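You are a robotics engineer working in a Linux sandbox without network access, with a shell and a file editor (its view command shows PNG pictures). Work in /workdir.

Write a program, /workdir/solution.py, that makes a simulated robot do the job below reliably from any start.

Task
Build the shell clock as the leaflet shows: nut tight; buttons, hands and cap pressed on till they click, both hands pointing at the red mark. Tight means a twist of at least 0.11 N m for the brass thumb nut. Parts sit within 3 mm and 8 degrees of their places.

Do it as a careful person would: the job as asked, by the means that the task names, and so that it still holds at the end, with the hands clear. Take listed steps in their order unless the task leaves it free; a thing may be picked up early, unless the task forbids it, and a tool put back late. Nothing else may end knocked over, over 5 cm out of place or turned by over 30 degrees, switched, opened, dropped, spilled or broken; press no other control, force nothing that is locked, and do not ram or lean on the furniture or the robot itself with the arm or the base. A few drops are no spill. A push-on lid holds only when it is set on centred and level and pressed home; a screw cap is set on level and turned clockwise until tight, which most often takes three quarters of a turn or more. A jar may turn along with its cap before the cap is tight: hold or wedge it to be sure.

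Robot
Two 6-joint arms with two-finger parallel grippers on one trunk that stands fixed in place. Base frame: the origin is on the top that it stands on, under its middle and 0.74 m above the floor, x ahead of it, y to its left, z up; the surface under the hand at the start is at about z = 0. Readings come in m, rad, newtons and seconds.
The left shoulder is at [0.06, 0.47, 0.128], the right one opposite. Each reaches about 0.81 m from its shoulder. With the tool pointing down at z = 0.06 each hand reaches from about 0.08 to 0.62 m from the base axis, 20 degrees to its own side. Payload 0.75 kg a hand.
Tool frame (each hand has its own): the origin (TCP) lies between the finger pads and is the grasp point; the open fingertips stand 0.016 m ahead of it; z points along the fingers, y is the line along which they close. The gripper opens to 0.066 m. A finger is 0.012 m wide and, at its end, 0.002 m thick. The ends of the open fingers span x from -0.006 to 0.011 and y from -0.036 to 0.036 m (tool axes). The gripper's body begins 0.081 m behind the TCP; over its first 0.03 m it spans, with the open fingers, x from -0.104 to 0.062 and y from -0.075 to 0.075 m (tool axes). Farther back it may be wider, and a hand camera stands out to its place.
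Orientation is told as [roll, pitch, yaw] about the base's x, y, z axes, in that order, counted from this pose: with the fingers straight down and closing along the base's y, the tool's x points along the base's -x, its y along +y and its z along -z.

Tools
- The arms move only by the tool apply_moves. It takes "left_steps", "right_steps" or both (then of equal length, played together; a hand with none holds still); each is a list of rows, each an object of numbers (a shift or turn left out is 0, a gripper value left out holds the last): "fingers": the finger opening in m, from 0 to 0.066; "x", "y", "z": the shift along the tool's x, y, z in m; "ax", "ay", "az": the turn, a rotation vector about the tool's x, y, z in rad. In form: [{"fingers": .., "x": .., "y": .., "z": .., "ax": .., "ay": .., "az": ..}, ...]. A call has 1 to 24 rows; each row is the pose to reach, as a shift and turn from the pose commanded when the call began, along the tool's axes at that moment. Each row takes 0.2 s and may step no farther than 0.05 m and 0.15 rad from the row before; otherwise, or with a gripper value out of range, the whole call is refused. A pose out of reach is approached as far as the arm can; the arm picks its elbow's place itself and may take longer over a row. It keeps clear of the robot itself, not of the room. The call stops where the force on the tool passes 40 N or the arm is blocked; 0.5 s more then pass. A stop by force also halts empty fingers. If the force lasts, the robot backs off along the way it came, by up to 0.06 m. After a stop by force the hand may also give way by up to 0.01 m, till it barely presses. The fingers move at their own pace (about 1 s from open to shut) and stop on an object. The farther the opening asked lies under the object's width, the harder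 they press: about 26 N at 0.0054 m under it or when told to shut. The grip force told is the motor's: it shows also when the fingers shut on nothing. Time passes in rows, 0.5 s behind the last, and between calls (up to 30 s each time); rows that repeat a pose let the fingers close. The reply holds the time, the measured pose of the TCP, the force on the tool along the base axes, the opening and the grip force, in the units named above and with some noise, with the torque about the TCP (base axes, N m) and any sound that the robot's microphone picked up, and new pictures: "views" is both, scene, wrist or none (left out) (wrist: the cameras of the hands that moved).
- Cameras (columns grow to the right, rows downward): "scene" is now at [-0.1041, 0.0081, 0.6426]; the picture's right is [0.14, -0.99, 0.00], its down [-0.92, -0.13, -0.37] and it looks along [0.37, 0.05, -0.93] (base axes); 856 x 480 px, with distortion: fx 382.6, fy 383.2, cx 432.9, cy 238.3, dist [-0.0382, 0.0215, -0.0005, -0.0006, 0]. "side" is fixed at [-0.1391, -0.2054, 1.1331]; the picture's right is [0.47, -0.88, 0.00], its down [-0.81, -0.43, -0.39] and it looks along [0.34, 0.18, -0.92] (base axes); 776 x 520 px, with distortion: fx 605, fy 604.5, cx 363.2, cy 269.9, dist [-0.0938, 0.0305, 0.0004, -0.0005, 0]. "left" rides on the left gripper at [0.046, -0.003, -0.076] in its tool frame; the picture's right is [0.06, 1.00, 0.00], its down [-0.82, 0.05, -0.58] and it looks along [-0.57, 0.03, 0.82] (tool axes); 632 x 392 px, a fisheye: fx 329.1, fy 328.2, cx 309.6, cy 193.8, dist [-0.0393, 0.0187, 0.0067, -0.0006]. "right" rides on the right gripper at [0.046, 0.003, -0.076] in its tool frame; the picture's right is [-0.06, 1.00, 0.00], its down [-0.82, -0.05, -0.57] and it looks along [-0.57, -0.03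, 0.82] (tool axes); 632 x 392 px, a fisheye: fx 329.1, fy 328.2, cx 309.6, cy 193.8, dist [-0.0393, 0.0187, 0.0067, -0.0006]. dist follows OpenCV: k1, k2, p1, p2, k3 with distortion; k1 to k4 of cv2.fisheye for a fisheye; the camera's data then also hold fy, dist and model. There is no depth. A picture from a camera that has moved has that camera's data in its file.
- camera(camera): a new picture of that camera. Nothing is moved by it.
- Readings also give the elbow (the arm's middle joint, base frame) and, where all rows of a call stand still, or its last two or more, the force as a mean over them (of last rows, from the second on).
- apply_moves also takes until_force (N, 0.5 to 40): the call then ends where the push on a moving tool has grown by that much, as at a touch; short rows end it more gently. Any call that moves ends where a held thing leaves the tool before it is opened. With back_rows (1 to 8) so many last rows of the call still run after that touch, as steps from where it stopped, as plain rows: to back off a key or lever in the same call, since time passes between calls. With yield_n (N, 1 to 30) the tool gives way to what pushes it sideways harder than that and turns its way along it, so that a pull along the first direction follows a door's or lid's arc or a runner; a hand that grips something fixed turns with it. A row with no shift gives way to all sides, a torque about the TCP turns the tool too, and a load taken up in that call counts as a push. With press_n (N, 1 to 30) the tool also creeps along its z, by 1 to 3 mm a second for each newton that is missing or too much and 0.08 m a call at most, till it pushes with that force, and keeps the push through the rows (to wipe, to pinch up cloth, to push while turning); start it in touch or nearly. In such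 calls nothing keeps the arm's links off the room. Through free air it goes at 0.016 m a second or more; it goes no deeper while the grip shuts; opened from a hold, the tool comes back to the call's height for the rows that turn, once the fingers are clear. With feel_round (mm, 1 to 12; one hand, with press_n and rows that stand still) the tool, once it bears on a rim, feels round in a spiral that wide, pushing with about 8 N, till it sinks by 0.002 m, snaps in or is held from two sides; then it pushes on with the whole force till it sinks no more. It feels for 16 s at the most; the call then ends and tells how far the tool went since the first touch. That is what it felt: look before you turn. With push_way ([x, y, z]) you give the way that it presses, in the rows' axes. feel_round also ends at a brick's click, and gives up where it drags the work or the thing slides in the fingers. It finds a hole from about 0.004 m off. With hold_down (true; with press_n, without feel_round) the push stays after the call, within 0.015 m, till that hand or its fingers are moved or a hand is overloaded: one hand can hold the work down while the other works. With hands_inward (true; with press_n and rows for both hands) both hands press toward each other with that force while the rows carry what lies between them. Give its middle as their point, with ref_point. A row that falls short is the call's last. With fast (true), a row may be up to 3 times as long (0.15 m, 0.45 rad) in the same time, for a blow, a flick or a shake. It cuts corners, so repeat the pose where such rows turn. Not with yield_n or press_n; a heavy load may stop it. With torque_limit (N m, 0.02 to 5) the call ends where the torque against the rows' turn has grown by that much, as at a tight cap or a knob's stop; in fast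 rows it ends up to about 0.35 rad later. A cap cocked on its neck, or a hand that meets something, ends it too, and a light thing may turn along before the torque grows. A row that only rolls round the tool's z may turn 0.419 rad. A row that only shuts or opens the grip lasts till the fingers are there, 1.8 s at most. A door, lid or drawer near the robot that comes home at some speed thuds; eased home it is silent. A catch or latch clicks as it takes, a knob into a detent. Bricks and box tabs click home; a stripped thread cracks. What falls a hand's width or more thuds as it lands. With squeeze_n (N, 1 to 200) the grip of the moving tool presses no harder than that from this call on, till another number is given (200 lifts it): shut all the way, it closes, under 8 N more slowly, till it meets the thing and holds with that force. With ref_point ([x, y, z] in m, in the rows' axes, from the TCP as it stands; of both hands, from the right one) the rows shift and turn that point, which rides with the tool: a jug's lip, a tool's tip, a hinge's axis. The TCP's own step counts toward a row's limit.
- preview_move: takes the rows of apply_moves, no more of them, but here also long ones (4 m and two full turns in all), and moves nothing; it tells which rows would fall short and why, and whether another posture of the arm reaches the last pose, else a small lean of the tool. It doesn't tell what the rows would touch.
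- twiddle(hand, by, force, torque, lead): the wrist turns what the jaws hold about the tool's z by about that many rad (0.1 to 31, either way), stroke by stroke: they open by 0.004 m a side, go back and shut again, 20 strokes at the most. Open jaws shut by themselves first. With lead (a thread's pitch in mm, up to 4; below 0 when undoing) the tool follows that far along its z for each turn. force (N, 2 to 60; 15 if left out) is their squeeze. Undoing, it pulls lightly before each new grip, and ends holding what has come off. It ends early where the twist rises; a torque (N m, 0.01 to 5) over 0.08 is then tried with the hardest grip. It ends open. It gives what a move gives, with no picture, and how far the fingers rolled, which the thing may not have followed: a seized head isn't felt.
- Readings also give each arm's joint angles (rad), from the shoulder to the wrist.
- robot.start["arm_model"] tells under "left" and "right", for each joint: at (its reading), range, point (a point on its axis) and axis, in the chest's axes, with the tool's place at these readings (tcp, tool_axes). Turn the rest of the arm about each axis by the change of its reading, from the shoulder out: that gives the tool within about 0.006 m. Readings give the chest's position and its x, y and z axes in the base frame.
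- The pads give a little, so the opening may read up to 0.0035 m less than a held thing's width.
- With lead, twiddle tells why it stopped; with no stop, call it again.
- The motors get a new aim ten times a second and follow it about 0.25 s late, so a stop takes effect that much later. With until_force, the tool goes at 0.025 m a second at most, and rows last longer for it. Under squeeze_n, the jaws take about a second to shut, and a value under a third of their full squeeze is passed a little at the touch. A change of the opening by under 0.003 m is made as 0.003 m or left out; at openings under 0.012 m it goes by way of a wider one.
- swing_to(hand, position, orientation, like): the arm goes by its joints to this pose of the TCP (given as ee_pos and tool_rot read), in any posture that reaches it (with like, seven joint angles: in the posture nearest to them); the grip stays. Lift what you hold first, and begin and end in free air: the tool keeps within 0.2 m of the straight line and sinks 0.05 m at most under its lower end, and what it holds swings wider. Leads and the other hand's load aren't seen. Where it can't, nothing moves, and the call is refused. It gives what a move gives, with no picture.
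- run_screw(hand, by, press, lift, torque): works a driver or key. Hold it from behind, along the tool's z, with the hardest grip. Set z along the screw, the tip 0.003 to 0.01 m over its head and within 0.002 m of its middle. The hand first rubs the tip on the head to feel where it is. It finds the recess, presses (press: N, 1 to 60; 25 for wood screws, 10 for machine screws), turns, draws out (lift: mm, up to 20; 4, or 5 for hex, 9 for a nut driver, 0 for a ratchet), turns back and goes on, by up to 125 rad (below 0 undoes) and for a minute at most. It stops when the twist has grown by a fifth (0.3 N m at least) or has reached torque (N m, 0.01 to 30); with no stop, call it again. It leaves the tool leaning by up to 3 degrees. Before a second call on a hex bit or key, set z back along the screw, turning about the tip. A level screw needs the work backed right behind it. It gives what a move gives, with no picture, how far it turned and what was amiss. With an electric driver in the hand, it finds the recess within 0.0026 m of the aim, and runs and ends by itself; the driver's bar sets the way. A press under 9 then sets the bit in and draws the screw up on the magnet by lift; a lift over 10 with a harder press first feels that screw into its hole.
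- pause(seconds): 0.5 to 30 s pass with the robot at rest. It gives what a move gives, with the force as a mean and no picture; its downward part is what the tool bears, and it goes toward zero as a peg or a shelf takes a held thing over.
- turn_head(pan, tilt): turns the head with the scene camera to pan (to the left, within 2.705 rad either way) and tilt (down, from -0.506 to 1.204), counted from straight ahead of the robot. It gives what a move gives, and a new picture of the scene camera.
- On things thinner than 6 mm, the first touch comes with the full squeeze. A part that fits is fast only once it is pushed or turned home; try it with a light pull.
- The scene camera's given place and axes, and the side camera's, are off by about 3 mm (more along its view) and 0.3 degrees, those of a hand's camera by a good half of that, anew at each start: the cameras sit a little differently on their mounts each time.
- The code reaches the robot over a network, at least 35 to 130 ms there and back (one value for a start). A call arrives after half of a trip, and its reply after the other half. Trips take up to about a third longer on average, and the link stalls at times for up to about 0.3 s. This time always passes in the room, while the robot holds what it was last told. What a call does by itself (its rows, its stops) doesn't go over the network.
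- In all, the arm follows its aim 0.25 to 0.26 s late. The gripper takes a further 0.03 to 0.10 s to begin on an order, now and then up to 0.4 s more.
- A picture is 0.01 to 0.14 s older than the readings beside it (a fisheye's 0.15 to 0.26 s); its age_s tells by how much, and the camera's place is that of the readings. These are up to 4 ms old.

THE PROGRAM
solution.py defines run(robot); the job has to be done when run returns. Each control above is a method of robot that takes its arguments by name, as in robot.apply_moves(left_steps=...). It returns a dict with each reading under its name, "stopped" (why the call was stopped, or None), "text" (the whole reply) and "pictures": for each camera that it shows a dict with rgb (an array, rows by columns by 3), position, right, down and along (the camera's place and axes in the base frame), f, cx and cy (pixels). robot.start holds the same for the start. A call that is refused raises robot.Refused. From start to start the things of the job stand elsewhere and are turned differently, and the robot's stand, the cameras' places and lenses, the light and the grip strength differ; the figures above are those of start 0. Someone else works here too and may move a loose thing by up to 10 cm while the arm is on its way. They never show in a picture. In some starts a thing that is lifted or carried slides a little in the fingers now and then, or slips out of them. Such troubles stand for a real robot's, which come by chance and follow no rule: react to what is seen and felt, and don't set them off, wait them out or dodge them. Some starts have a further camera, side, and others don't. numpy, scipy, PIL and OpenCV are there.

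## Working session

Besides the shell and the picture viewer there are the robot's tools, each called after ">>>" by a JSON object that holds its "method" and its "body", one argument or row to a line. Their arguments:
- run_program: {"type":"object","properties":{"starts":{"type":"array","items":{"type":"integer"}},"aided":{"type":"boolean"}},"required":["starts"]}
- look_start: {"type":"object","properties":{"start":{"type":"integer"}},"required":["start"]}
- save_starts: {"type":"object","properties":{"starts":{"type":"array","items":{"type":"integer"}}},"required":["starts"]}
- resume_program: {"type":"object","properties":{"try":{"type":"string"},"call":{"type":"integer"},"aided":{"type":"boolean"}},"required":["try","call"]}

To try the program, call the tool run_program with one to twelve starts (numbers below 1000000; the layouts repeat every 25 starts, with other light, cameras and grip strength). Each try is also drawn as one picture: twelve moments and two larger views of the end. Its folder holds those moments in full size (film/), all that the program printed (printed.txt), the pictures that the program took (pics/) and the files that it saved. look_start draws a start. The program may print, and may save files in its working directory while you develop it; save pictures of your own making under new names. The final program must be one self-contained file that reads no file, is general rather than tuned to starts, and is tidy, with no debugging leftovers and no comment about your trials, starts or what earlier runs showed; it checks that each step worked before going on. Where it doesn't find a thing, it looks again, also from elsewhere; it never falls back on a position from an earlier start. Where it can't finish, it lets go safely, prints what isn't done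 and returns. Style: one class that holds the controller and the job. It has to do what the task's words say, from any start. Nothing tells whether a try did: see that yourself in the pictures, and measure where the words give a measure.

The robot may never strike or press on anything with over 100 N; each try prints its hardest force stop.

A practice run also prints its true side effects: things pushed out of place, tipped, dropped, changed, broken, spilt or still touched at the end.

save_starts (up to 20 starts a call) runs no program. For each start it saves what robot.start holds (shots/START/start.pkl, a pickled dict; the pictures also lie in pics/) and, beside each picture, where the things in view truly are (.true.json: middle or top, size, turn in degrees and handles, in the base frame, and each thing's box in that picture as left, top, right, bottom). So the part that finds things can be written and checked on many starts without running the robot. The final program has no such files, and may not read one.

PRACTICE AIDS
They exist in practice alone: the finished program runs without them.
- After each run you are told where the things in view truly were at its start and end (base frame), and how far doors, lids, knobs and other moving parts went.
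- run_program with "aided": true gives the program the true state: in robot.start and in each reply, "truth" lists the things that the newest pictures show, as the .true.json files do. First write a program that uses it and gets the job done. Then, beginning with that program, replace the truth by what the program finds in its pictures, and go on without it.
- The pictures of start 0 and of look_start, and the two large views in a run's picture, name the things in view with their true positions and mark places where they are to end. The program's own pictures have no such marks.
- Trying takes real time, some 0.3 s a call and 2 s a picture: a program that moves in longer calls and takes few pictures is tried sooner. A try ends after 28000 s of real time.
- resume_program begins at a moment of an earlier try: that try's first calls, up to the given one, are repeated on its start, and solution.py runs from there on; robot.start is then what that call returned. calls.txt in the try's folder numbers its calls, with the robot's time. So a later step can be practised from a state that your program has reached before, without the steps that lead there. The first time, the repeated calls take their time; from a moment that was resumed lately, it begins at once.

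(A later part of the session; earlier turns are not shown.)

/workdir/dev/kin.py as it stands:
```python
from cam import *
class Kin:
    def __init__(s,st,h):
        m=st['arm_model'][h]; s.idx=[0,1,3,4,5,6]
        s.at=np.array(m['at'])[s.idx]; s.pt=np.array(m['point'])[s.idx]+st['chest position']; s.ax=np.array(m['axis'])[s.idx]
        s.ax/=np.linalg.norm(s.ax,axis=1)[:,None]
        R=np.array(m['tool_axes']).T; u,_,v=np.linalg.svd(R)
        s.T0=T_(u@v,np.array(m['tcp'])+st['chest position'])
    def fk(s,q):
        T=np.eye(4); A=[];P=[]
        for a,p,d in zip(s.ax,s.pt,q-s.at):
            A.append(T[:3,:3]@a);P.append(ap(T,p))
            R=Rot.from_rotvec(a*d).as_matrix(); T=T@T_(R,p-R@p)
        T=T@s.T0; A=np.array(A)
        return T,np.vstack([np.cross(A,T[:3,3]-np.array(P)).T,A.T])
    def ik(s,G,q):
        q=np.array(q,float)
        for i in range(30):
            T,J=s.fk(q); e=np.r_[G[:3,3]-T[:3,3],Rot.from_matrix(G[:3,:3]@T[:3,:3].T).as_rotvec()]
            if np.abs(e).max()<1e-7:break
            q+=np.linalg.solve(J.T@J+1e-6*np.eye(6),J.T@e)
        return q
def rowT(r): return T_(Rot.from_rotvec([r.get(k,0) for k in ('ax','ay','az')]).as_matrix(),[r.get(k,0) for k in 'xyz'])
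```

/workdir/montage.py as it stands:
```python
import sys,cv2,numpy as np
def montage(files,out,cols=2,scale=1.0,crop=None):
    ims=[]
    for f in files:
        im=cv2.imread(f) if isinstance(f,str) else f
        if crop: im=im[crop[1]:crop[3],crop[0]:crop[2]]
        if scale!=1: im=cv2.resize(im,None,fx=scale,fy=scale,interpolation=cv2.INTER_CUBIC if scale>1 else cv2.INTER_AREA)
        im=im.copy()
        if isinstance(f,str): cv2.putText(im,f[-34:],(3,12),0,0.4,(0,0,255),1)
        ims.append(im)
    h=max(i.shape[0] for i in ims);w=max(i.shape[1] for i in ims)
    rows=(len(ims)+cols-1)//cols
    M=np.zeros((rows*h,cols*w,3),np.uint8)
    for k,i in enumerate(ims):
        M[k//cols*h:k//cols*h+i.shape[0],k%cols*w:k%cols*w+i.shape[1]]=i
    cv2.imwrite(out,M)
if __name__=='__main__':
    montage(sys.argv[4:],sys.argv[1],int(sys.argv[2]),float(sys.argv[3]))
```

```bash
cd /workdir; cat src/e_ctrl.py; cat dev/build.py dev/ld.py dev/s1.py dev/t3.py
```

```text
# ---------------------------------------------------------------- room for the gripper

def gripper_points(opening):
    """Points on the outside of the fingers, the gripper's body and its camera, in the tool's frame."""
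    sections = ((16, -1.3, 8.7, 2.5), (11, -2, 10, 4), (6, -3, 11, 5.6), (0, -4, 12, 7.5), (-8, -6, 14, 10),
                (-20, -8, 17, 14), (-36, -11, 21, 19), (-37, -15, 25, 45))
    fingers = [(x, side * (500 * opening + y), z) for z, back, front, thickness in sections
               for x in (back, front) for y in (0, thickness) for side in (-1, 1)]
    body = [(x, y, -81) for x in (-104, -60, -20, 20, 62) for y in (-75, -37, 0, 37, 75)]
    return np.array(fingers + body + [(62, 0, -68)]) / 1000


def cylinders_of(thing, foot):
    """Upright cylinders (x, y, radius, top) that cover a loose thing."""
    part = KINDS.get(thing.kind, KINDS['cockle'])
    stand = STAND_HEIGHT if thing.kind in ('washer', 'sand dollar') else 0
    way = np.array([np.cos(thing.heading), np.sin(thing.heading)])
    return ([(*thing.place, thing.radius, foot + stand + part.height)]
            + [(*(thing.place + way * along), 0.005, foot + 0.005) for along in np.arange(0.01, part.blade, 0.008)])


def beyond(box, points):
    """How far points lie outside a box of lowest and highest x and y; negative inside it."""
    return np.maximum(box[0] - points[..., :2], points[..., :2] - box[1]).max(-1)


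class Lost(Exception):
    pass


class ClockBuilder:
    """Drives the robot through the leaflet's steps."""

    def __init__(self, robot):
        self.robot = robot
        self.readings = dict(robot.start)
        self.arms = [self.describe_arm('left', 0), self.describe_arm('right', 6)]
        # The filter's state: six joint offsets for each arm, then the face's x, y and heading.
        self.state = np.zeros(15)
        self.spread = spread_of([0.02] * 12, [1.0] * 3)
        self.mat = None
        self.leaflet = None
        self.things = []
        self.done = []
        self.sounds = ''

    def describe_arm(self, name, first_offset):
        model, chest = self.readings['arm_model'][name], np.array(self.readings['chest position'])
        points, axes = np.array(model['point'])[JOINTS] + chest, np.array(model['axis'])[JOINTS]
        tool = frame_of_axes(model['tcp'] + chest, model['tool_axes'])
        return SimpleNamespace(
            name=name, points=points, axes=axes / norm(axes, axis=1, keepdims=True), tool=tool,
            angles=np.array(model['at'])[JOINTS], limits=np.array(model['range'])[JOINTS].T,
            shoulder=points[1], hand_length=norm(tool[:3, 3] - points[4]),
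            length=norm(points[2] - points[1]) + norm(points[4] - points[2]),
            offsets=slice(first_offset, first_offset + 6), aim=None, lag=np.zeros(6), seen_from=None,
            mount=inv(self.read_pose(name)) @ camera_frame(self.readings['pictures'][name]),
            calibrated=False, held=None, grey=None, parked=False)

    # ------------------------------------------------------------ readings

    def call(self, control, **arguments):
        reply = getattr(self.robot, control)(**arguments)
        self.readings.update(reply)
        self.sounds += ''.join(line for line in reply['text'].splitlines() if line.startswith('heard'))
        return reply

    def read_pose(self, name):
        return tool_frame(self.readings[name + '_ee_pos'], self.readings[name + '_tool_rot'])

    def read_angles(self, arm):
        rough = np.array(self.readings[arm.name + '_joint angles'])[JOINTS]
        exact = inverse(arm, self.read_pose(arm.name), rough)
        return rough if exact is None else exact

    def true_angles(self, arm):
        return self.read_angles(arm) + self.state[arm.offsets]

    def tool(self, arm):
        """Where the tool truly is, as far as the filter knows."""
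        return forward(arm, self.true_angles(arm))[0]

    def opening(self, arm):
        return self.readings[arm.name + '_opening']

    def face(self):
        return level(*self.state[12:14], FACE_TOP, self.state[14])

    # ------------------------------------------------------------ motion

    def aim_for(self, arm, angles, force=0.0):
        """The joint command that brings the arm to these true angles, pushing down with a force."""
        lift = forward(arm, angles)[1][2]
        return angles - self.state[arm.offsets] + arm.lag + lift * (SAG - force / STIFFNESS)

    def move(self, arm, aims, fingers=None, **options):
        """Run through joint commands, a row or more for each; False if the robot stopped on the way."""
        arm.parked = False
        path = [(arm.aim, forward(arm, arm.aim)[0])]
        for aim in aims:
            start, count = path[-1], 1
            while True:
                leg = [(step, forward(arm, step)[0]) for step in np.linspace(start[0], aim, count + 1)]
                steps = np.array([twist(inv(a[1]) @ b[1]) for a, b in zip(leg, leg[1:])])
                excess = max(norm(steps[:, :3], axis=1).max() / 0.045, norm(steps[:, 3:], axis=1).max() / 0.14)
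                if excess <= 1:
                    break
                count = max(count + 1, int(count * excess))
            path += leg[1:]
        for first in range(0, len(path) - 1, 20):
            rows = [dict(zip(('x', 'y', 'z', 'ax', 'ay', 'az'), map(float, twist(inv(path[first][1]) @ pose))))
                    for _, pose in path[first + 1:first + 21]]
            if fingers is not None:
                rows[0]['fingers'] = float(np.clip(fingers, 0, FULL_OPENING))
            reply = self.call('apply_moves', **{arm.name + '_steps': rows}, **options)
            if reply['stopped']:
                arm.aim = self.read_angles(arm)
                return False
            arm.aim = path[first + len(rows)][0]
        return True

    def anchor(self, arm):
        """Command the pose that the arm has, so that the command is known again."""
        readings = self.readings
        pose = dict(position=list(readings[arm.name + '_ee_pos']), orientation=list(readings[arm.name + '_tool_rot']))
        arm.aim = self.read_angles(arm)
        self.call('swing_to', hand=arm.name, like=list(readings[arm.name + '_joint angles']), **pose)

    def solve(self, arm, pose, slack=0.003):
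        """The true joint angles for a pose, or None if it is out of reach."""
        angles = inverse(arm, pose)
        if angles is None:
            return None
        read = angles - self.state[arm.offsets]
        stretch = arm.length * np.cos(max(read[2] - 0.03, 0) / 2)
        within = np.all(read > arm.limits[0] + 0.06) and np.all(read < arm.limits[1] - 0.06)
        return angles if within and stretch < arm.length - slack else None

    def overhead(self, arm, angles):
        """A posture at cruising height over this one, drawn in as far as reach and the leaflet demand."""
        pose = forward(arm, angles)[0]
        pose = raised(pose, max(0, CRUISE - pose[2, 3]))
        inward = np.r_[arm.shoulder[:2] - pose[:2, 3], 0]
        for distance in np.arange(0, 0.2, 0.01):
            drawn = frame(inward / norm(inward) * distance) @ pose
            if self.stretch(arm, drawn) < arm.length - 0.006 and self.leaflet_gap(drawn, self.opening(arm)) > 0.01:
                found = inverse(arm, drawn, angles)
                if found is not None:
                    return found
        return angles

    def travel(self, arm, pose, fingers=None):
        """Go up, across at cruising height and down to a pose."""
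        start, goal = self.true_angles(arm), self.solve(arm, pose)
        if goal is None:
            return False
        way = [goal]
        if norm(twist(inv(self.tool(arm)) @ pose) * (1, 1, 1, 0.1, 0.1, 0.1)) > 0.03:
            first, last = self.overhead(arm, start), self.overhead(arm, goal)
            count = 2 + int(np.abs(last - first)[:3].max() / 0.35)
            way = [self.overhead(arm, angles) for angles in np.linspace(first, last, count)] + way
        return self.move(arm, [self.aim_for(arm, angles) for angles in way + [goal]], fingers)

    def park(self, arm):
        if not arm.parked:
            self.travel(arm, frame(np.array(PARK) * (1, np.sign(arm.shoulder[1]), 1)) @ DOWN)
            arm.parked = True

    def line(self, arm, pose, heights, force=0.0):
        """Joint commands for a pose raised by each of the heights."""
        angles, aims = self.true_angles(arm), []
        for height in heights:
            found = inverse(arm, raised(pose, height), angles)
            angles = angles if found is None else found
            aims.append(self.aim_for(arm, angles, force))
        return aims

    def rise(self, arm, height, fingers=None):
        return self.move(arm, self.line(arm, self.tool(arm), height * np.array([0.25, 0.5, 1])), fingers)

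    def align(self, arm, pose, run_up, tolerance, fingers=None):
        """Come straight down to a pose in free air, again and again till the miss is small.

        A fading shake at the top frees the joints from their friction, so that each descent
        ends like the last one and the miss can be learnt. Returns the miss of the fingertips.
        """
        goal = inverse(arm, pose, self.true_angles(arm))
        miss = np.full(3, np.inf)
        for attempt in range(6 if goal is not None else 0):
            descent = self.line(arm, pose, run_up * np.array([1, 0.6, 0.4, 0.2, 0.1, 0, 0]))
            shake = [descent[0] + SHAKE * size * (-1) ** i for i, size in enumerate(np.linspace(2, 0.7, 6))]
            if not self.move(arm, descent[:1] + shake + descent, fingers):
                return np.full(3, np.inf)
            miss = apply(self.tool(arm), PAD) - apply(pose, PAD)
            if norm(miss[:2]) < tolerance * (1 + attempt / 4) and abs(miss[2]) < 0.002:
                break
            arm.lag = np.clip(arm.lag + (0.6 if attempt else 0.9) * (goal - self.true_angles(arm)), -0.04, 0.04)
        return miss

    def grip(self, arm, opening, **options):
        return self.move(arm, [arm.aim], opening, **options)

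    # ------------------------------------------------------------ seeing

    def view_of(self, arm):
        """A new picture of a hand's camera."""
        picture = self.call('camera', camera=arm.name)['pictures'][arm.name]
        if not arm.calibrated:
            self.calibrate_mount(arm, picture)
        return make_view(picture, self.tool(arm) @ arm.mount, finger_mask(picture, arm.mount, self.opening(arm)))

    def calibrate_mount(self, arm, picture):
        """Find from the fingers' outline where the camera sits on the hand."""
        view = make_view(picture, None, np.ones(picture['rgb'].shape[:2], np.float32))
        outline = finger_outline(self.opening(arm))
        found = fit(view, lambda eye: outline, inv(arm.mount), spread_of([0.002] * 3, [0.0005] * 3))
        if found.score > 0.75:
            arm.mount, arm.calibrated = inv(found.pose), True

    def grey_in(self, view):
        """The mat's colour in a view, or None if too little of it shows."""
        x, y = np.meshgrid(*[np.arange(low + 0.02, high - 0.02, 0.01) for low, high in self.mat.T])
        bare = np.hypot(x - self.state[12], y - self.state[13]) > FACE_RADIUS + 0.03
        colours, seen = colours_at(view, np.c_[x[bare], y[bare], np.full(bare.sum(), MAT_TOP)])
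        return np.median(colours[seen], 0) if seen.sum() > 30 else None

    def reset_face(self, face):
        self.state[12:] = face
        self.spread[12:, :] = self.spread[:, 12:] = 0
        self.spread[12:, 12:] = spread_of(0.005, 0.005, 0.05)

    def disturb_face(self, shift):
        self.spread[12:, 12:] += spread_of(shift, shift, 8 * shift)

    def survey(self):
        """Look at the whole table from the head, with both arms out of the way."""
        for arm in self.arms:
            self.park(arm)
        picture = self.call('camera', camera='scene')['pictures']['scene']
        view = make_view(picture, camera_frame(picture), np.ones(picture['rgb'].shape[:2], np.float32))
        face = find_face(view)
        if face is not None and (norm(face[:2] - self.state[12:14]) > 0.018
                                 or abs(wrap(face[2] - self.state[14])) > 0.2):
            self.reset_face(face)
        if self.mat is None and face is not None:
            self.mat = find_mat(view, face)
            self.leaflet = find_leaflet(view, self.mat)
        if self.mat is None:
            return False
        self.things = self.parts_in(view, self.grey_in(view))
        return True

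    def parts_in(self, view, grey):
        eye, foot = view.pose[:3, 3], self.mat[1, 0] + LEAFLET_GAP

        def allowed(x, y):
            crossing = eye[1] + (y - eye[1]) * (foot - eye[0]) / np.maximum(x - eye[0], 0.01)
            free = (x < foot - 0.005) | (np.abs(crossing - self.leaflet) > LEAFLET_WIDTH / 2)
            free &= np.hypot(x - self.state[12], y - self.state[13]) > FACE_RADIUS + 0.002
            for arm in self.arms:
                free &= np.hypot(x - arm.shoulder[0], y - arm.shoulder[1]) > 0.1
            return free & (np.hypot(x, y) > 0.05) & (x > -0.03)

        return find_parts(view, [kind for kind, hour in STEPS if (kind, hour) not in self.done], allowed, grey)

    def expect(self, arm, target):
        """A target's pose in a hand camera's frame, and how a step in it follows from the filter's state."""
        read = self.read_angles(arm)

        def seen(state):
            return inv(forward(arm, read + state[arm.offsets])[0] @ arm.mount) @ target(state)

        if arm.seen_from is not None:
            drift = 0.0003 + 0.004 * min(norm((read - arm.seen_from) * (1, 1, 1, 1, 1, 0.3)), 1)
            self.spread[arm.offsets, arm.offsets] += drift ** 2 * np.eye(6)
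        arm.seen_from = read
        expected = seen(self.state)
        slopes = np.array([twist(inv(expected) @ seen(self.state + 1e-5 * unit)) / 1e-5 for unit in np.eye(15)]).T
        return expected, slopes

    def sight_face(self, arm, view):
        """Fit the face in a hand's picture and update the filter with it."""
        expected, slopes = self.expect(arm, lambda state: level(*state[12:14], FACE_TOP, state[14]))
        noise = spread_of([0.0002] * 3, [0.001] * 3)
        for shift in (0.0005, 0.008):
            self.disturb_face(shift)
            spread = slopes @ self.spread @ slopes.T + noise
            found = fit(view, lambda eye: face_outline(self.done, eye), expected, spread)
            if found.score > 0.6:
                gain = self.spread @ slopes.T @ inv(spread)
                self.state += gain @ found.step
                self.spread -= gain @ (spread - found.spread) @ gain.T
                self.spread = (self.spread + self.spread.T) / 2
                view.pose = self.tool(arm) @ arm.mount
                return True
        return False

    # ------------------------------------------------------------ planning

    def support(self, place):
        """The height of what a thing at this place rests on."""
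        if norm(place[:2] - self.state[12:14]) < FACE_RADIUS:
            return FACE_TOP
        return MAT_TOP if beyond(self.mat, place) < 0 else 0.0

    def obstacles(self, but=None):
        """Everything that stands on the table, as upright cylinders."""
        face = self.face()
        cylinders = [MAST, (*face[:2, 3], FACE_RADIUS, FACE_TOP)]
        for arm in self.arms:
            cylinders += [(*arm.shoulder[:2], 0.1, 0.02), (*arm.shoulder[:2], 0.06, 0.2)]
        for kind, hour in self.done:
            if hour:
                cylinders.append((*apply(face, (*peg_place(hour), 0))[:2], 0.016, FACE_TOP + KINDS[kind].height))
        for thing in self.things:
            if thing is not but:
                cylinders += cylinders_of(thing, self.support(thing.place))
        return np.array(cylinders)

    def stretch(self, arm, pose):
        return norm(apply(pose, (0, 0, -arm.hand_length)) - arm.shoulder)

    def leaflet_gap(self, pose, opening):
        if self.leaflet is None:
            return np.inf
        x, y, z = apply(pose, gripper_points(opening)).T
        ahead = (self.mat[1, 0] + LEAFLET_GAP + LEAFLET_LEAN * z - x) / np.hypot(1, LEAFLET_LEAN)
        return np.max([ahead, np.abs(y - self.leaflet) - LEAFLET_WIDTH / 2, z - 0.29], 0).min()

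    def clearance(self, pose, opening, cylinders, floor):
        """How far the gripper stays sideways from whatever rises above the floor that it works on."""
        points = apply(pose, gripper_points(opening))
        cylinders = cylinders[cylinders[:, 3] > floor + 0.003]
        gaps = norm(points[:, None, :2] - cylinders[:, :2], axis=2) - cylinders[:, 2]
        gaps = np.maximum(gaps, 3 * (points[:, None, 2] - cylinders[:, 3]))
        low = points[points[:, 2] < MAT_TOP + 0.002]
        mat = beyond(self.mat, low).min() if floor < MAT_TOP - 0.005 and len(low) else np.inf
        return min(gaps.min(), mat, self.leaflet_gap(pose, opening) - 0.005)

    def stances(self, arm, pose, hold, opening, cylinders, turns, rise):
        """For each turn about a part's axis that gives a usable tool pose: its cost and that pose."""
        found = {}
        for turn in turns:
            tool = pose @ frame(turn=(0, 0, np.radians(turn))) @ hold
            stretch = self.stretch(arm, raised(tool, rise))
            if stretch > arm.length - 0.014:
                continue
            gap = self.clearance(tool, opening, cylinders, pose[2, 3])
            angles = self.solve(arm, tool) if gap > -0.003 else None
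            if angles is not None and abs(angles[5]) < 2.9:
                cost = (300 * max(0, 0.008 - gap) + 0.1 * abs(angles[5]) + abs(angles[3])
                        + 20 * max(0, stretch - arm.length + 0.03))
                found[turn] = SimpleNamespace(cost=cost, tool=tool, turn=turn)
        return found
import glob
s=''.join(open(f).read() for f in sorted(glob.glob('/workdir/src/[a-z]_*.py')))
open('/workdir/dev/clock.py','w').write(s)
import pickle,os,sys,json,time,glob
exec(''.join(open(f).read() for f in sorted(glob.glob('/workdir/src/[a-d]_*.py'))))
np.set_printoptions(precision=3,suppress=True,linewidth=200)
sys.path.insert(0,'/workdir'); from montage import montage
def tname(n):
    for k in ('starfish','scallop','cockle','sea glass','washer','sand dollar','nut','face'):
        if k in n: return k
exec(open('ld.py').read())
ims=[]
for s in sorted(map(int,os.listdir('../shots'))):
    st=pickle.load(open(f'../shots/{s}/start.pkl','rb')); pic=st['pictures']['scene']; t0=time.time()
    th=json.load(open(f'../shots/{s}/pics/000_scene.true.json'))['things']
    v=make_view(pic,camera_frame(pic),np.ones(pic['rgb'].shape[:2],np.float32))
    face=find_face(v); mat=find_mat(v,face); f=[t for t in th if 'face' in t['name']][0]
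    g=np.array([[x,y,MAT_TOP] for x in np.linspace(*mat[:,0],12)[1:-1] for y in np.linspace(*mat[:,1],24)[1:-1] if np.hypot(x-face[0],y-face[1])>.13])
    c,seen=colours_at(v,g); grey=np.median(c[seen],0)
    mid=find_leaflet(v,mat); eye=v.pose[:3,3]
    def allowed(x,y):
        return (np.hypot(x-face[0],y-face[1])>.118)&~((x>mat[1,0]+.002)&(abs(eye[1]+(y-eye[1])*(mat[1,0]+.01-eye[0])/np.maximum(x-eye[0],.01)-mid)<.215))&(np.hypot(x,y)>.05)&(np.hypot(x-.06,abs(y)-.47)>.1)&(x>0)
    things=find_parts(v,[k for k,h in STEPS],allowed,grey)
    bad=[];worst={}
    for t in th:
        k=tname(t['name'])
        if k=='face': continue
        m=[x for x in things if norm(x.place-t['centre'][:2])<.018]
        if not m or m[0].kind!=k: bad.append((k,m[0].kind if m else '-',t['centre'][:2]))
        else: worst[k]=max(worst.get(k,0),m[0].doubt)
    print(s,round(np.degrees(wrap(face[2]-np.radians(f['yaw']+90)))),round(mid-mat[:,1].mean(),3),(mat[1]-mat[0]),round(max(worst.values()),1),'|',' '.join('%s %.1f'%(x.kind[:3],x.doubt) for x in things if x.kind in('cap','hour hand','minute hand')),'unk',[x.place.round(2).tolist() for x in things if x.kind is None],bad or '',round(time.time()-t0,1))
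    im=np.uint8(top_view(v,.021).rgb)[...,::-1].copy()
    px=lambda p:(int((p[1]+.66)/.002),int((p[0]+.08)/.002))
    cv2.rectangle(im,px(mat[0]),px(mat[1]),(0,0,255))
    for x in things:
        if x.kind in('cap','hour hand','minute hand'):
            cv2.circle(im,px(x.place),7,{'c':(0,0,0),'h':(255,0,0),'m':(0,0,255)}[x.kind[0]])
            if x.kind!='cap': cv2.line(im,px(x.place),px(x.place+.05*np.array([np.cos(x.heading),np.sin(x.heading)])),(0,255,0))
    im=im[::-1,::-1][30:300,290:].copy(); cv2.putText(im,str(s),(3,14),0,.5,(0,0,255)); ims.append(im)
montage(ims[:25],'../view/a.png',5)
import pickle,time
from clock import *
np.set_printoptions(precision=3,suppress=True,linewidth=200)
st=pickle.load(open('../shots/2/start.pkl','rb'))
c=ClockBuilder(SimpleNamespace(start=st))
for a in c.arms:
    print(a.length,a.hand_length,a.shoulder,c.read_angles(a),inverse(a,c.read_pose(a.name)),st[a.name+'_joint angles'])
    for hd in (-2,-1,0,1,2.5):
      for tl in (0,.35):
        P=level(.3,0,.05,hd)@grasp('cockle',tl,.001); t=time.time(); q=inverse(a,P); print(hd,tl,q,c.stretch(a,P), None if q is None else a.length*np.cos(q[2]/2),round(time.time()-t,4))
print(level(.3,0,.05,0)@grasp('cockle',0,.001),level(.3,0,.05,0)@grasp('cockle',.35,.001))
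```

View /workdir/start0/pics/000_scene.png

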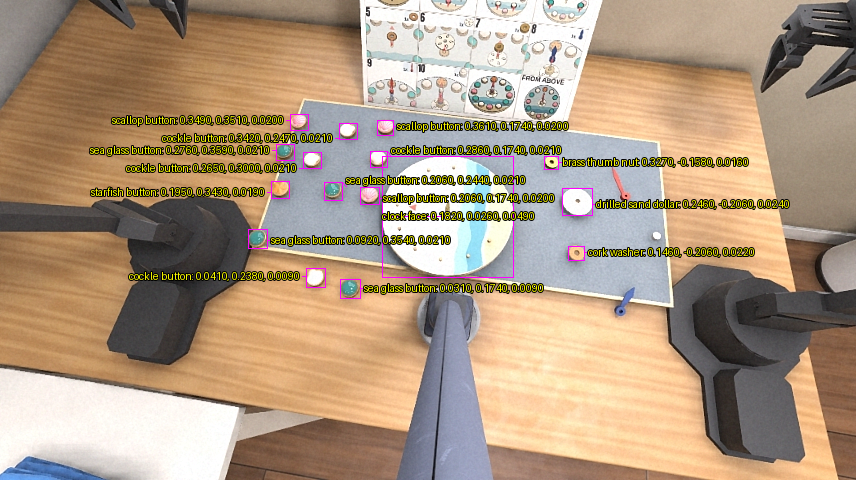

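```bash
cd /workdir; ls runs/004_start2 runs/004_start2/pics | head -80; ls runs/006_start2 runs/006_start2/pics | head -80; cat shots/2/pics/000_scene.true.json | head -c 2500; python -c "
import pickle
st=pickle.load(open('shots/2/start.pkl','rb'))
print(st.keys()); print(st['arm_model'])"
```

```text
runs/004_start2:
calls.txt
film
film.png
log.pkl
pics
printed.txt
solution.py

runs/004_start2/pics:
000_left.json
000_left.png
000_right.json
000_right.png
000_scene.json
000_scene.png
000_side.json
000_side.png
001_scene.json
001_scene.png
002_left.json
002_left.png
003_left.json
003_left.png
004_left.json
004_left.png
006_left.json
006_left.png
007_left.json
007_left.png
008_left.json
008_left.png
009_left.json
009_left.png
011_left.json
011_left.png
012_left.json
012_left.png
014_left.json
014_left.png
016_left.json
016_left.png
018_left.json
018_left.png
020_left.json
020_left.png
022_right.json
022_right.png
024_right.json
024_right.png
025_right.json
025_right.png
026_right.json
026_right.png
027_right.json
027_right.png
029_right.json
029_right.png
030_right.json
030_right.png
031_right.json
031_right.png
033_right.json
033_right.png
runs/006_start2:
calls.txt
film
film.png
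log.pkl
log.txt
pics
printed.txt
solution.py

runs/006_start2/pics:
000_left.json
000_left.png
000_right.json
000_right.png
000_scene.json
000_scene.png
000_side.json
000_side.png
011_right.json
011_right.png
013_right.json
013_right.png
015_right.json
015_right.png
018_right.json
018_right.png
020_right.json
020_right.png
029_left.json
029_left.png
031_left.json
031_left.png
033_left.json
033_left.png
036_left.json
036_left.png
038_left.json
038_left.png
040_left.json
040_left.png
045_left.json
045_left.png
050_left.json
050_left.png
055_left.json
055_left.png
058_left.json
058_left.png
060_left.json
060_left.png
063_left.json
063_left.png
067_left.json
067_left.png
072_left.json
072_left.png
077_left.json
077_left.png
080_left.json
080_left.png
084_left.json
084_left.png
{"time_s": 0.0, "things": [{"name": "clock face", "centre": [0.296, 0.044, 0.049], "size": [0.23, 0.23, 0.074], "yaw": -90.0, "tilt": 0, "foot_top_z": [0.012, 0.087], "box": [378, 190, 500, 295]}, {"name": "cork washer", "centre": [0.196, -0.156, 0.022], "size": [0.028, 0.028, 0.004], "yaw": 90.0, "tilt": 0, "foot_top_z": [0.02, 0.024], "box": [537, 293, 553, 308]}, {"name": "drilled sand dollar", "centre": [0.296, -0.156, 0.024], "size": [0.054, 0.054, 0.007], "yaw": 90.0, "tilt": 0, "foot_top_z": [0.02, 0.027], "box": [529, 239, 558, 265]}, {"name": "starfish button", "centre": [0.242, 0.401, 0.019], "size": [0.032, 0.032, 0.013], "yaw": -126.0, "tilt": 0, "foot_top_z": [0.012, 0.025], "box": [244, 242, 262, 258]}, {"name": "scallop button", "centre": [0.414, 0.37, 0.02], "size": [0.032, 0.032, 0.016], "yaw": 141.0, "tilt": 0, "foot_top_z": [0.012, 0.028], "box": [287, 176, 303, 190]}, {"name": "scallop button", "centre": [0.256, 0.224, 0.02], "size": [0.032, 0.032, 0.016], "yaw": -90.0, "tilt": 0, "foot_top_z":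 [0.012, 0.028], "box": [335, 244, 352, 261]}, {"name": "scallop button", "centre": [0.406, 0.261, 0.02], "size": [0.032, 0.032, 0.016], "yaw": 172.0, "tilt": 0, "foot_top_z": [0.012, 0.028], "box": [335, 183, 351, 197]}, {"name": "cockle button", "centre": [0.336, 0.224, 0.021], "size": [0.032, 0.032, 0.018], "yaw": -90.0, "tilt": 0, "foot_top_z": [0.012, 0.03], "box": [345, 211, 361, 226]}, {"name": "cockle button", "centre": [0.183, 0.33, 0.021], "size": [0.032, 0.032, 0.018], "yaw": 163.0, "tilt": 0, "foot_top_z": [0.012, 0.03], "box": [268, 272, 288, 290]}, {"name": "cockle button", "centre": [0.336, 0.294, 0.021], "size": [0.032, 0.032, 0.018], "yaw": -90.0, "tilt": 0, "foot_top_z": [0.012, 0.03], "box": [311, 208, 328, 223]}, {"name": "cockle button", "centre": [0.411, 0.294, 0.021], "size": [0.032, 0.032, 0.018], "yaw": -90.0, "tilt": 0, "foot_top_z": [0.012, 0.03], "box": [321, 180, 337, 194]}, {"name": "sea glass button", "centre": [0.082, 0.226, 0.009], "size": [0.032, 0.032, 0.017], "yaw": -148.0, "tilt": 0, "foot_top_z": [0.0, 0.017], "box": [310, 333, 330, 353]}, {"name": "sea glass button", "centre": [0.341, 0.41, 0.021], "size": [0.032, 0.032, 0.017], "yaw": 45.0, "tilt": 0, "foot_top_z": [0.012, 0.029], "box": [258, 201, 275, 216]}, {"name": "sea glass button", "centre": [0.258, 0.304, 0.021], "size": [0.032, 0.032, 0.017], "yaw": 50.0, "tilt": 0, "foot_top_z": [0.012, 0.029], "box": [294, 239, 312, 256]}, {"name": "sea glass buttdict_keys(['stopped', 'text', 'time', 'left_ee_pos', 'left_tool_rot', 'left_contact_force', 'left_wrist_torque', 'left_opening', 'left_finger_force', 'left_joint angles', 'left_elbow', 'right_ee_pos', 'right_tool_rot', 'right_contact_force', 'right_wrist_torque', 'right_opening', 'right_finger_force', 'right_joint angles', 'right_elbow',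 'chest position', 'chest axes', 'head pan, tilt', 'pictures', 'arm_model'])
{'left': {'at': [0.33632, -0.37961, 0.0, 1.74219, -0.00017, 1.79594, 0.33528], 'range': [[-3.05433, 3.05433], [-1.81514, 1.22173], [0.0, 0.0], [0.03491, 3.10669], [-3.05433, 3.05433], [-1.8326, 2.19911], [-3.05433, 3.05433]], 'point': [[0.06, 0.47, -0.048], [0.06, 0.47, 0.0], [0.06, 0.47, 0.0], [0.0072, 0.4884, 0.3007], [0.192, 0.4239, 0.3421], [0.2843, 0.3916, 0.3628], [0.2827, 0.3922, 0.2581]], 'axis': [[0.0, 0.0, -1.0], [0.33, 0.944, 0.0], [0.0, 0.0, 0.0], [0.33, 0.944, 0.0], [-0.9236, 0.3229, -0.2068], [0.33, 0.944, 0.0001], [0.0158, -0.0057, 0.9999]], 'slides': [False, False, False, False, False, False, False], 'tcp': [0.2812, 0.3927, 0.1631], 'tool_axes': [[-0.9999, 0.0001, 0.015], [0.0002, 1.0, 0.0057], [-0.015, 0.0057, -0.9999]]}, 'right': {'at': [0.0007, -0.06475, 0.0, 1.73416, -0.00087, 1.49313, -0.00611], 'range': [[-3.05433, 3.05433], [-1.81514, 1.22173], [0.0, 0.0], [0.03491, 3.10669], [-3.05433, 3.05433], [-1.8326, 2.19911], [-3.05433, 3.05433]], 'point': [[0.06, -0.47, -0.048], [0.06, -0.47, 0.0], [0.06, -0.47, 0.0], [0.1, -0.47, 0.3033], [0.2991, -0.4698, 0.2835], [0.3986, -0.4698, 0.2737], [0.3964, -0.4699, 0.169]], 'axis': [[0.0, 0.0, 1.0], [-0.0007, 1.0, 0.0], [0.0, 0.0, 0.0], [-0.0007, 1.0, 0.0], [0.9951, 0.0007, -0.0986], [-0.0008, 1.0, -0.0009], [-0.021, -0.0009, -0.9998]], 'slides': [False, False, False, False, False, False, False], 'tcp': [0.3945, -0.4699, 0.074], 'tool_axes': [[-0.9998, -0.0062, 0.0202], [-0.0062, 1.0, -0.0008], [-0.0202, -0.0009, -0.9998]]}}
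```

```bash
cd /workdir; python montage.py view/a.png 3 0.8 runs/004_start2/pics/0{22,24,25,26,27,29,30,31,33}_right.png; python montage.py view/b.png 3 0.8 runs/006_start2/pics/0{29,33,38,40,45,55,60,67,84}_left.png; cat runs/004_start2/solution.py | head -70; cat dev/h2.py
```

```text
import numpy as np, cv2, time, os, sys, json, pickle
from scipy.spatial.transform import Rotation as Rot
R0=np.diag([-1.,1,-1])
def rpy(r): return Rot.from_euler('xyz',r).as_matrix()@R0
def down(yaw=0,pitch=0,roll=0): return Rot.from_euler('z',yaw).as_matrix()@Rot.from_euler('y',pitch).as_matrix()@Rot.from_euler('x',roll).as_matrix()@R0
np.set_printoptions(precision=4,suppress=True,linewidth=200)
class X:
    def __init__(s,robot):
        s.r=robot; s.last=robot.start; s.n=0; s.log=[]
        s.cmd={h:s.pose(h) for h in ('left','right')}
    def pose(s,h): return np.array(s.last[h+'_ee_pos']),rpy(s.last[h+'_tool_rot'])
    def call(s,name,**k):
        o=getattr(s.r,name)(**k); s.n+=1
        s.last={**s.last,**o}; s.o=o
        s.log.append((name,k,{a:b for a,b in o.items()}))
        return o
    def save(s): pickle.dump((s.r.start,s.log),open('log.pkl','wb'))
    def go(s,h,p=None,R=None,fingers=None,step=0.03,hold=0,astep=0.12,**k):
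        p0,Q=s.cmd[h]
        p=p0 if p is None else np.array(p,float); R=Q if R is None else R
        d=Q.T@(p-p0); w=Rot.from_matrix(Q.T@R).as_rotvec()
        n=int(max(1,np.ceil(np.linalg.norm(d)/step),np.ceil(np.linalg.norm(w)/astep)))
        if n+hold>24:
            f=20/n
            s.go(h,p0+(p-p0)*f,Q@Rot.from_rotvec(w*f).as_matrix(),fingers,step*1.001,0,astep*1.001)
            return s.go(h,p,R,fingers,step,hold,astep,**k)
        rows=[]
        for i in range(1,n+hold+1):
            f=min(1,i/n)
            row=dict(zip(('x','y','z','ax','ay','az'),map(float,np.r_[d*f,w*f])))
            if fingers is not None: row['fingers']=fingers
            rows.append(row)
        o=s.call('apply_moves',**{h+'_steps':rows},**k)
        s.cmd[h]=(p,R)
        s.rep(h)
        return o
    def rep(s,h):
        p,R=s.pose(h); o=s.last
        print(s.n,h,'t',o['time'],'p',p,'err',(p-s.cmd[h][0])*1000,'rerr',np.degrees(Rot.from_matrix(R@s.cmd[h][1].T).as_rotvec()).round(1),'F',o[h+'_contact_force'],'T',o[h+'_wrist_torque'],'op',o[h+'_opening'],o[h+'_finger_force'],'stop',s.o['stopped'])
    def truth(s,name): return [t for t in s.r.start['truth'] if name in t['name']]
def run(robot):
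    print(os.getcwd(),os.listdir('.'),os.path.exists('/workdir/dev'),os.cpu_count())
    print(robot.start.keys()); print(robot.start.get('truth'))
    x=X(robot)
    t0=time.time()
    o=x.call('turn_head',pan=0.0,tilt=1.1); print(o['text'], o.keys(), time.time()-t0)
    o=x.go('left',[0.30,0.10,0.22],down(0,-0.6),views='wrist'); print(o['text'], time.time()-t0)
    o=x.go('left',[0.40,0.12,0.20],down(0,-0.6),views='wrist')
    o=x.go('left',[0.40,-0.02,0.20],down(0,-0.6),views='wrist')
    o=x.go('left',[0.40,-0.02,0.13],down(0,-0.7),views='wrist')
    o=x.go('left',[0.40,0.10,0.13],down(0,-0.7),views='wrist')
    o=x.go('left',[0.26,0.044,0.2],down(0,0),views='wrist')
    o=x.go('left',[0.26,0.044,0.13],down(0,0),views='wrist')
    o=x.go('left',[0.30,0.044,0.11],down(0,0),views='wrist')
    o=x.go('left',[0.30,0.134,0.075],down(0,0),views='wrist')
    o=x.go('left',[0.30,0.134,0.15],down(0,0))
    o=x.go('left',[0.256,0.26,0.10],down(0,0),views='wrist')
    o=x.go('left',[0.256,0.224,0.06],down(0,0),views='wrist')
    o=x.go('left',[0.256,0.224,0.15],down(0,0))
    o=x.go('left',[0.24,0.24,0.08],down(-1.2,-0.6),views='wrist')
    o=x.go('left',[0.25,0.16,0.07],down(-1.2,-0.7),views='wrist')
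    o=x.go('left',[0.25,0.35,0.2],down(0,0))
    o=x.go('right',[0.296,-0.156,0.15],down(0,0),views='wrist')
    o=x.go('right',[0.296,-0.156,0.07],down(0,0),views='wrist')
    o=x.go('right',[0.365,-0.13,0.06],down(0,0),views='wrist')
    o=x.go('right',[0.196,-0.156,0.06],down(0,0),views='wrist')
    o=x.go('right',[0.32,-0.25,0.06],down(0,0),views='wrist')
    o=x.go('right',[0.28,-0.31,0.06],down(0,0),views='wrist')
    o=x.go('right',[0.10,-0.15,0.06],down(1.2,0),views='wrist')
    o=x.go('right',[0.20,-0.25,0.06],down(0.8,-0.8),views='wrist')
import sys; sys.path.insert(0,'/workdir/dev')
from kin import *
from fit0 import Img,find,model,refine
import time
def down(yaw=0,pitch=0,roll=0): return Rot.from_euler('z',yaw).as_matrix()@Rot.from_euler('y',pitch).as_matrix()@Rot.from_euler('x',roll).as_matrix()@R0
BAND=np.array([5.5,12,11,13,3,7])/1000
class Y:
    def __init__(s,robot,st0=None):
        s.r=robot; s.last=dict(robot.start); s.n=0; s.log=[]; s.f=open('log.txt','w')
        st0=st0 or robot.start
        s.K={h:Kin(st0,h) for h in ('left','right')}
        s.pos={h:np.zeros(6) for h in s.K}
        s.E={h:np.eye(4) for h in s.K}
    def pr(s,*a): print(*a,file=s.f,flush=True)
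    def T(s,h): return toolT(s.last,h)
    def q(s,h): return s.K[h].ik(s.T(h),np.array(s.last[h+'_joint angles'])[s.K[h].idx])
    def call(s,name,**k):
        o=getattr(s.r,name)(**k); s.n+=1
        s.last={**s.last,**o}; s.o=o
        s.log.append((name,k,dict(o)))
        ex=[l for l in o['text'].split('\n') if l.split(':')[0] not in KEYS and 'joints allow' not in l and l!='taken' and 'mean force' not in l]
        if ex: s.pr('   TEXT',ex)
        return o
    def save(s): pickle.dump((s.r.start,s.log),open('log.pkl','wb'))
    def rep(s,h,tag=''):
        o=s.last;T=s.T(h)
        s.pr(s.n,tag,h,'t',o['time'],'p',T[:3,3],'rot',o[h+'_tool_rot'],'F',o[h+'_contact_force'],'T',o[h+'_wrist_torque'],'op',o[h+'_opening'],o[h+'_finger_force'],'stop',s.o.get('stopped'))
    def go(s,h,p,R=None,fingers=None,step=0.04,hold=2,astep=0.14,**k):
        K=s.K[h]; T=s.T(h); R=T[:3,:3] if R is None else R
        G=T_(R,p); q=s.q(h); qg=q
        w=Rot.from_matrix(R@T[:3,:3].T).as_rotvec()
        for f in np.linspace(0,1,6)[1:]: qg=K.ik(T_(Rot.from_rotvec(w*f).as_matrix()@T[:3,:3],T[:3,3]+(G[:3,3]-T[:3,3])*f),qg)
        dq=qg-q; pos=np.where(np.abs(dq)>np.array([.5,.5,.7,2,1.5,3])/1000,np.sign(dq)*BAND,s.pos[h]*0.7)
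        C0=K.fk(q+s.pos[h])[0]; C1=K.fk(qg+pos)[0]; D=inv(C0)@C1
        d=D[:3,3]; w=Rot.from_matrix(D[:3,:3]).as_rotvec()
        n=int(max(1,np.ceil(np.linalg.norm(d)/step),np.ceil(np.linalg.norm(w)/astep)))
        rows=[]
        for i in range(1,min(24,n+hold)+1):
            row=dict(zip(('x','y','z','ax','ay','az'),map(float,np.r_[d,w]*min(1,i/n))))
            if fingers is not None: row['fingers']=fingers
            rows.append(row)
        o=s.call('apply_moves',**{h+'_steps':rows},**k)
        q2=s.q(h); raw=qg+pos-q2; s.pos[h]=np.clip(raw,-BAND,BAND)
        s.pr(s.n,'go',h,'err',((s.T(h)[:3,3]-G[:3,3])*1000).round(1),'dq',(dq*1000).round(0),'res',((qg-q2)*1000).round(1),'F',o[h+'_contact_force'],o['stopped'])
        return o
    def goto(s,h,p,R=None,n=3,tol=0.0006,**k):
        R=s.T(h)[:3,:3] if R is None else R
        for i in range(n):
            s.go(h,p,R,**k)
            if np.linalg.norm(s.T(h)[:3,3]-p)<tol: break
    def pic(s,h): return s.call('camera',camera=h)['pictures'][h]
    def rows(s,h,rows,tag='',**k):
        o=s.call('apply_moves',**{h+'_steps':rows},**k); s.rep(h,tag); return o
    def truth(s,name,o=None): return [t for t in (o or s.r.start)['truth'] if name in t['name']]
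KEYS={'time','chest position','chest axes','head pan, tilt'}|{h+k for h in ('left_','right_') for k in ('ee_pos','tool_rot','contact_force','wrist_torque','opening','finger_force','joint angles','elbow')}
```

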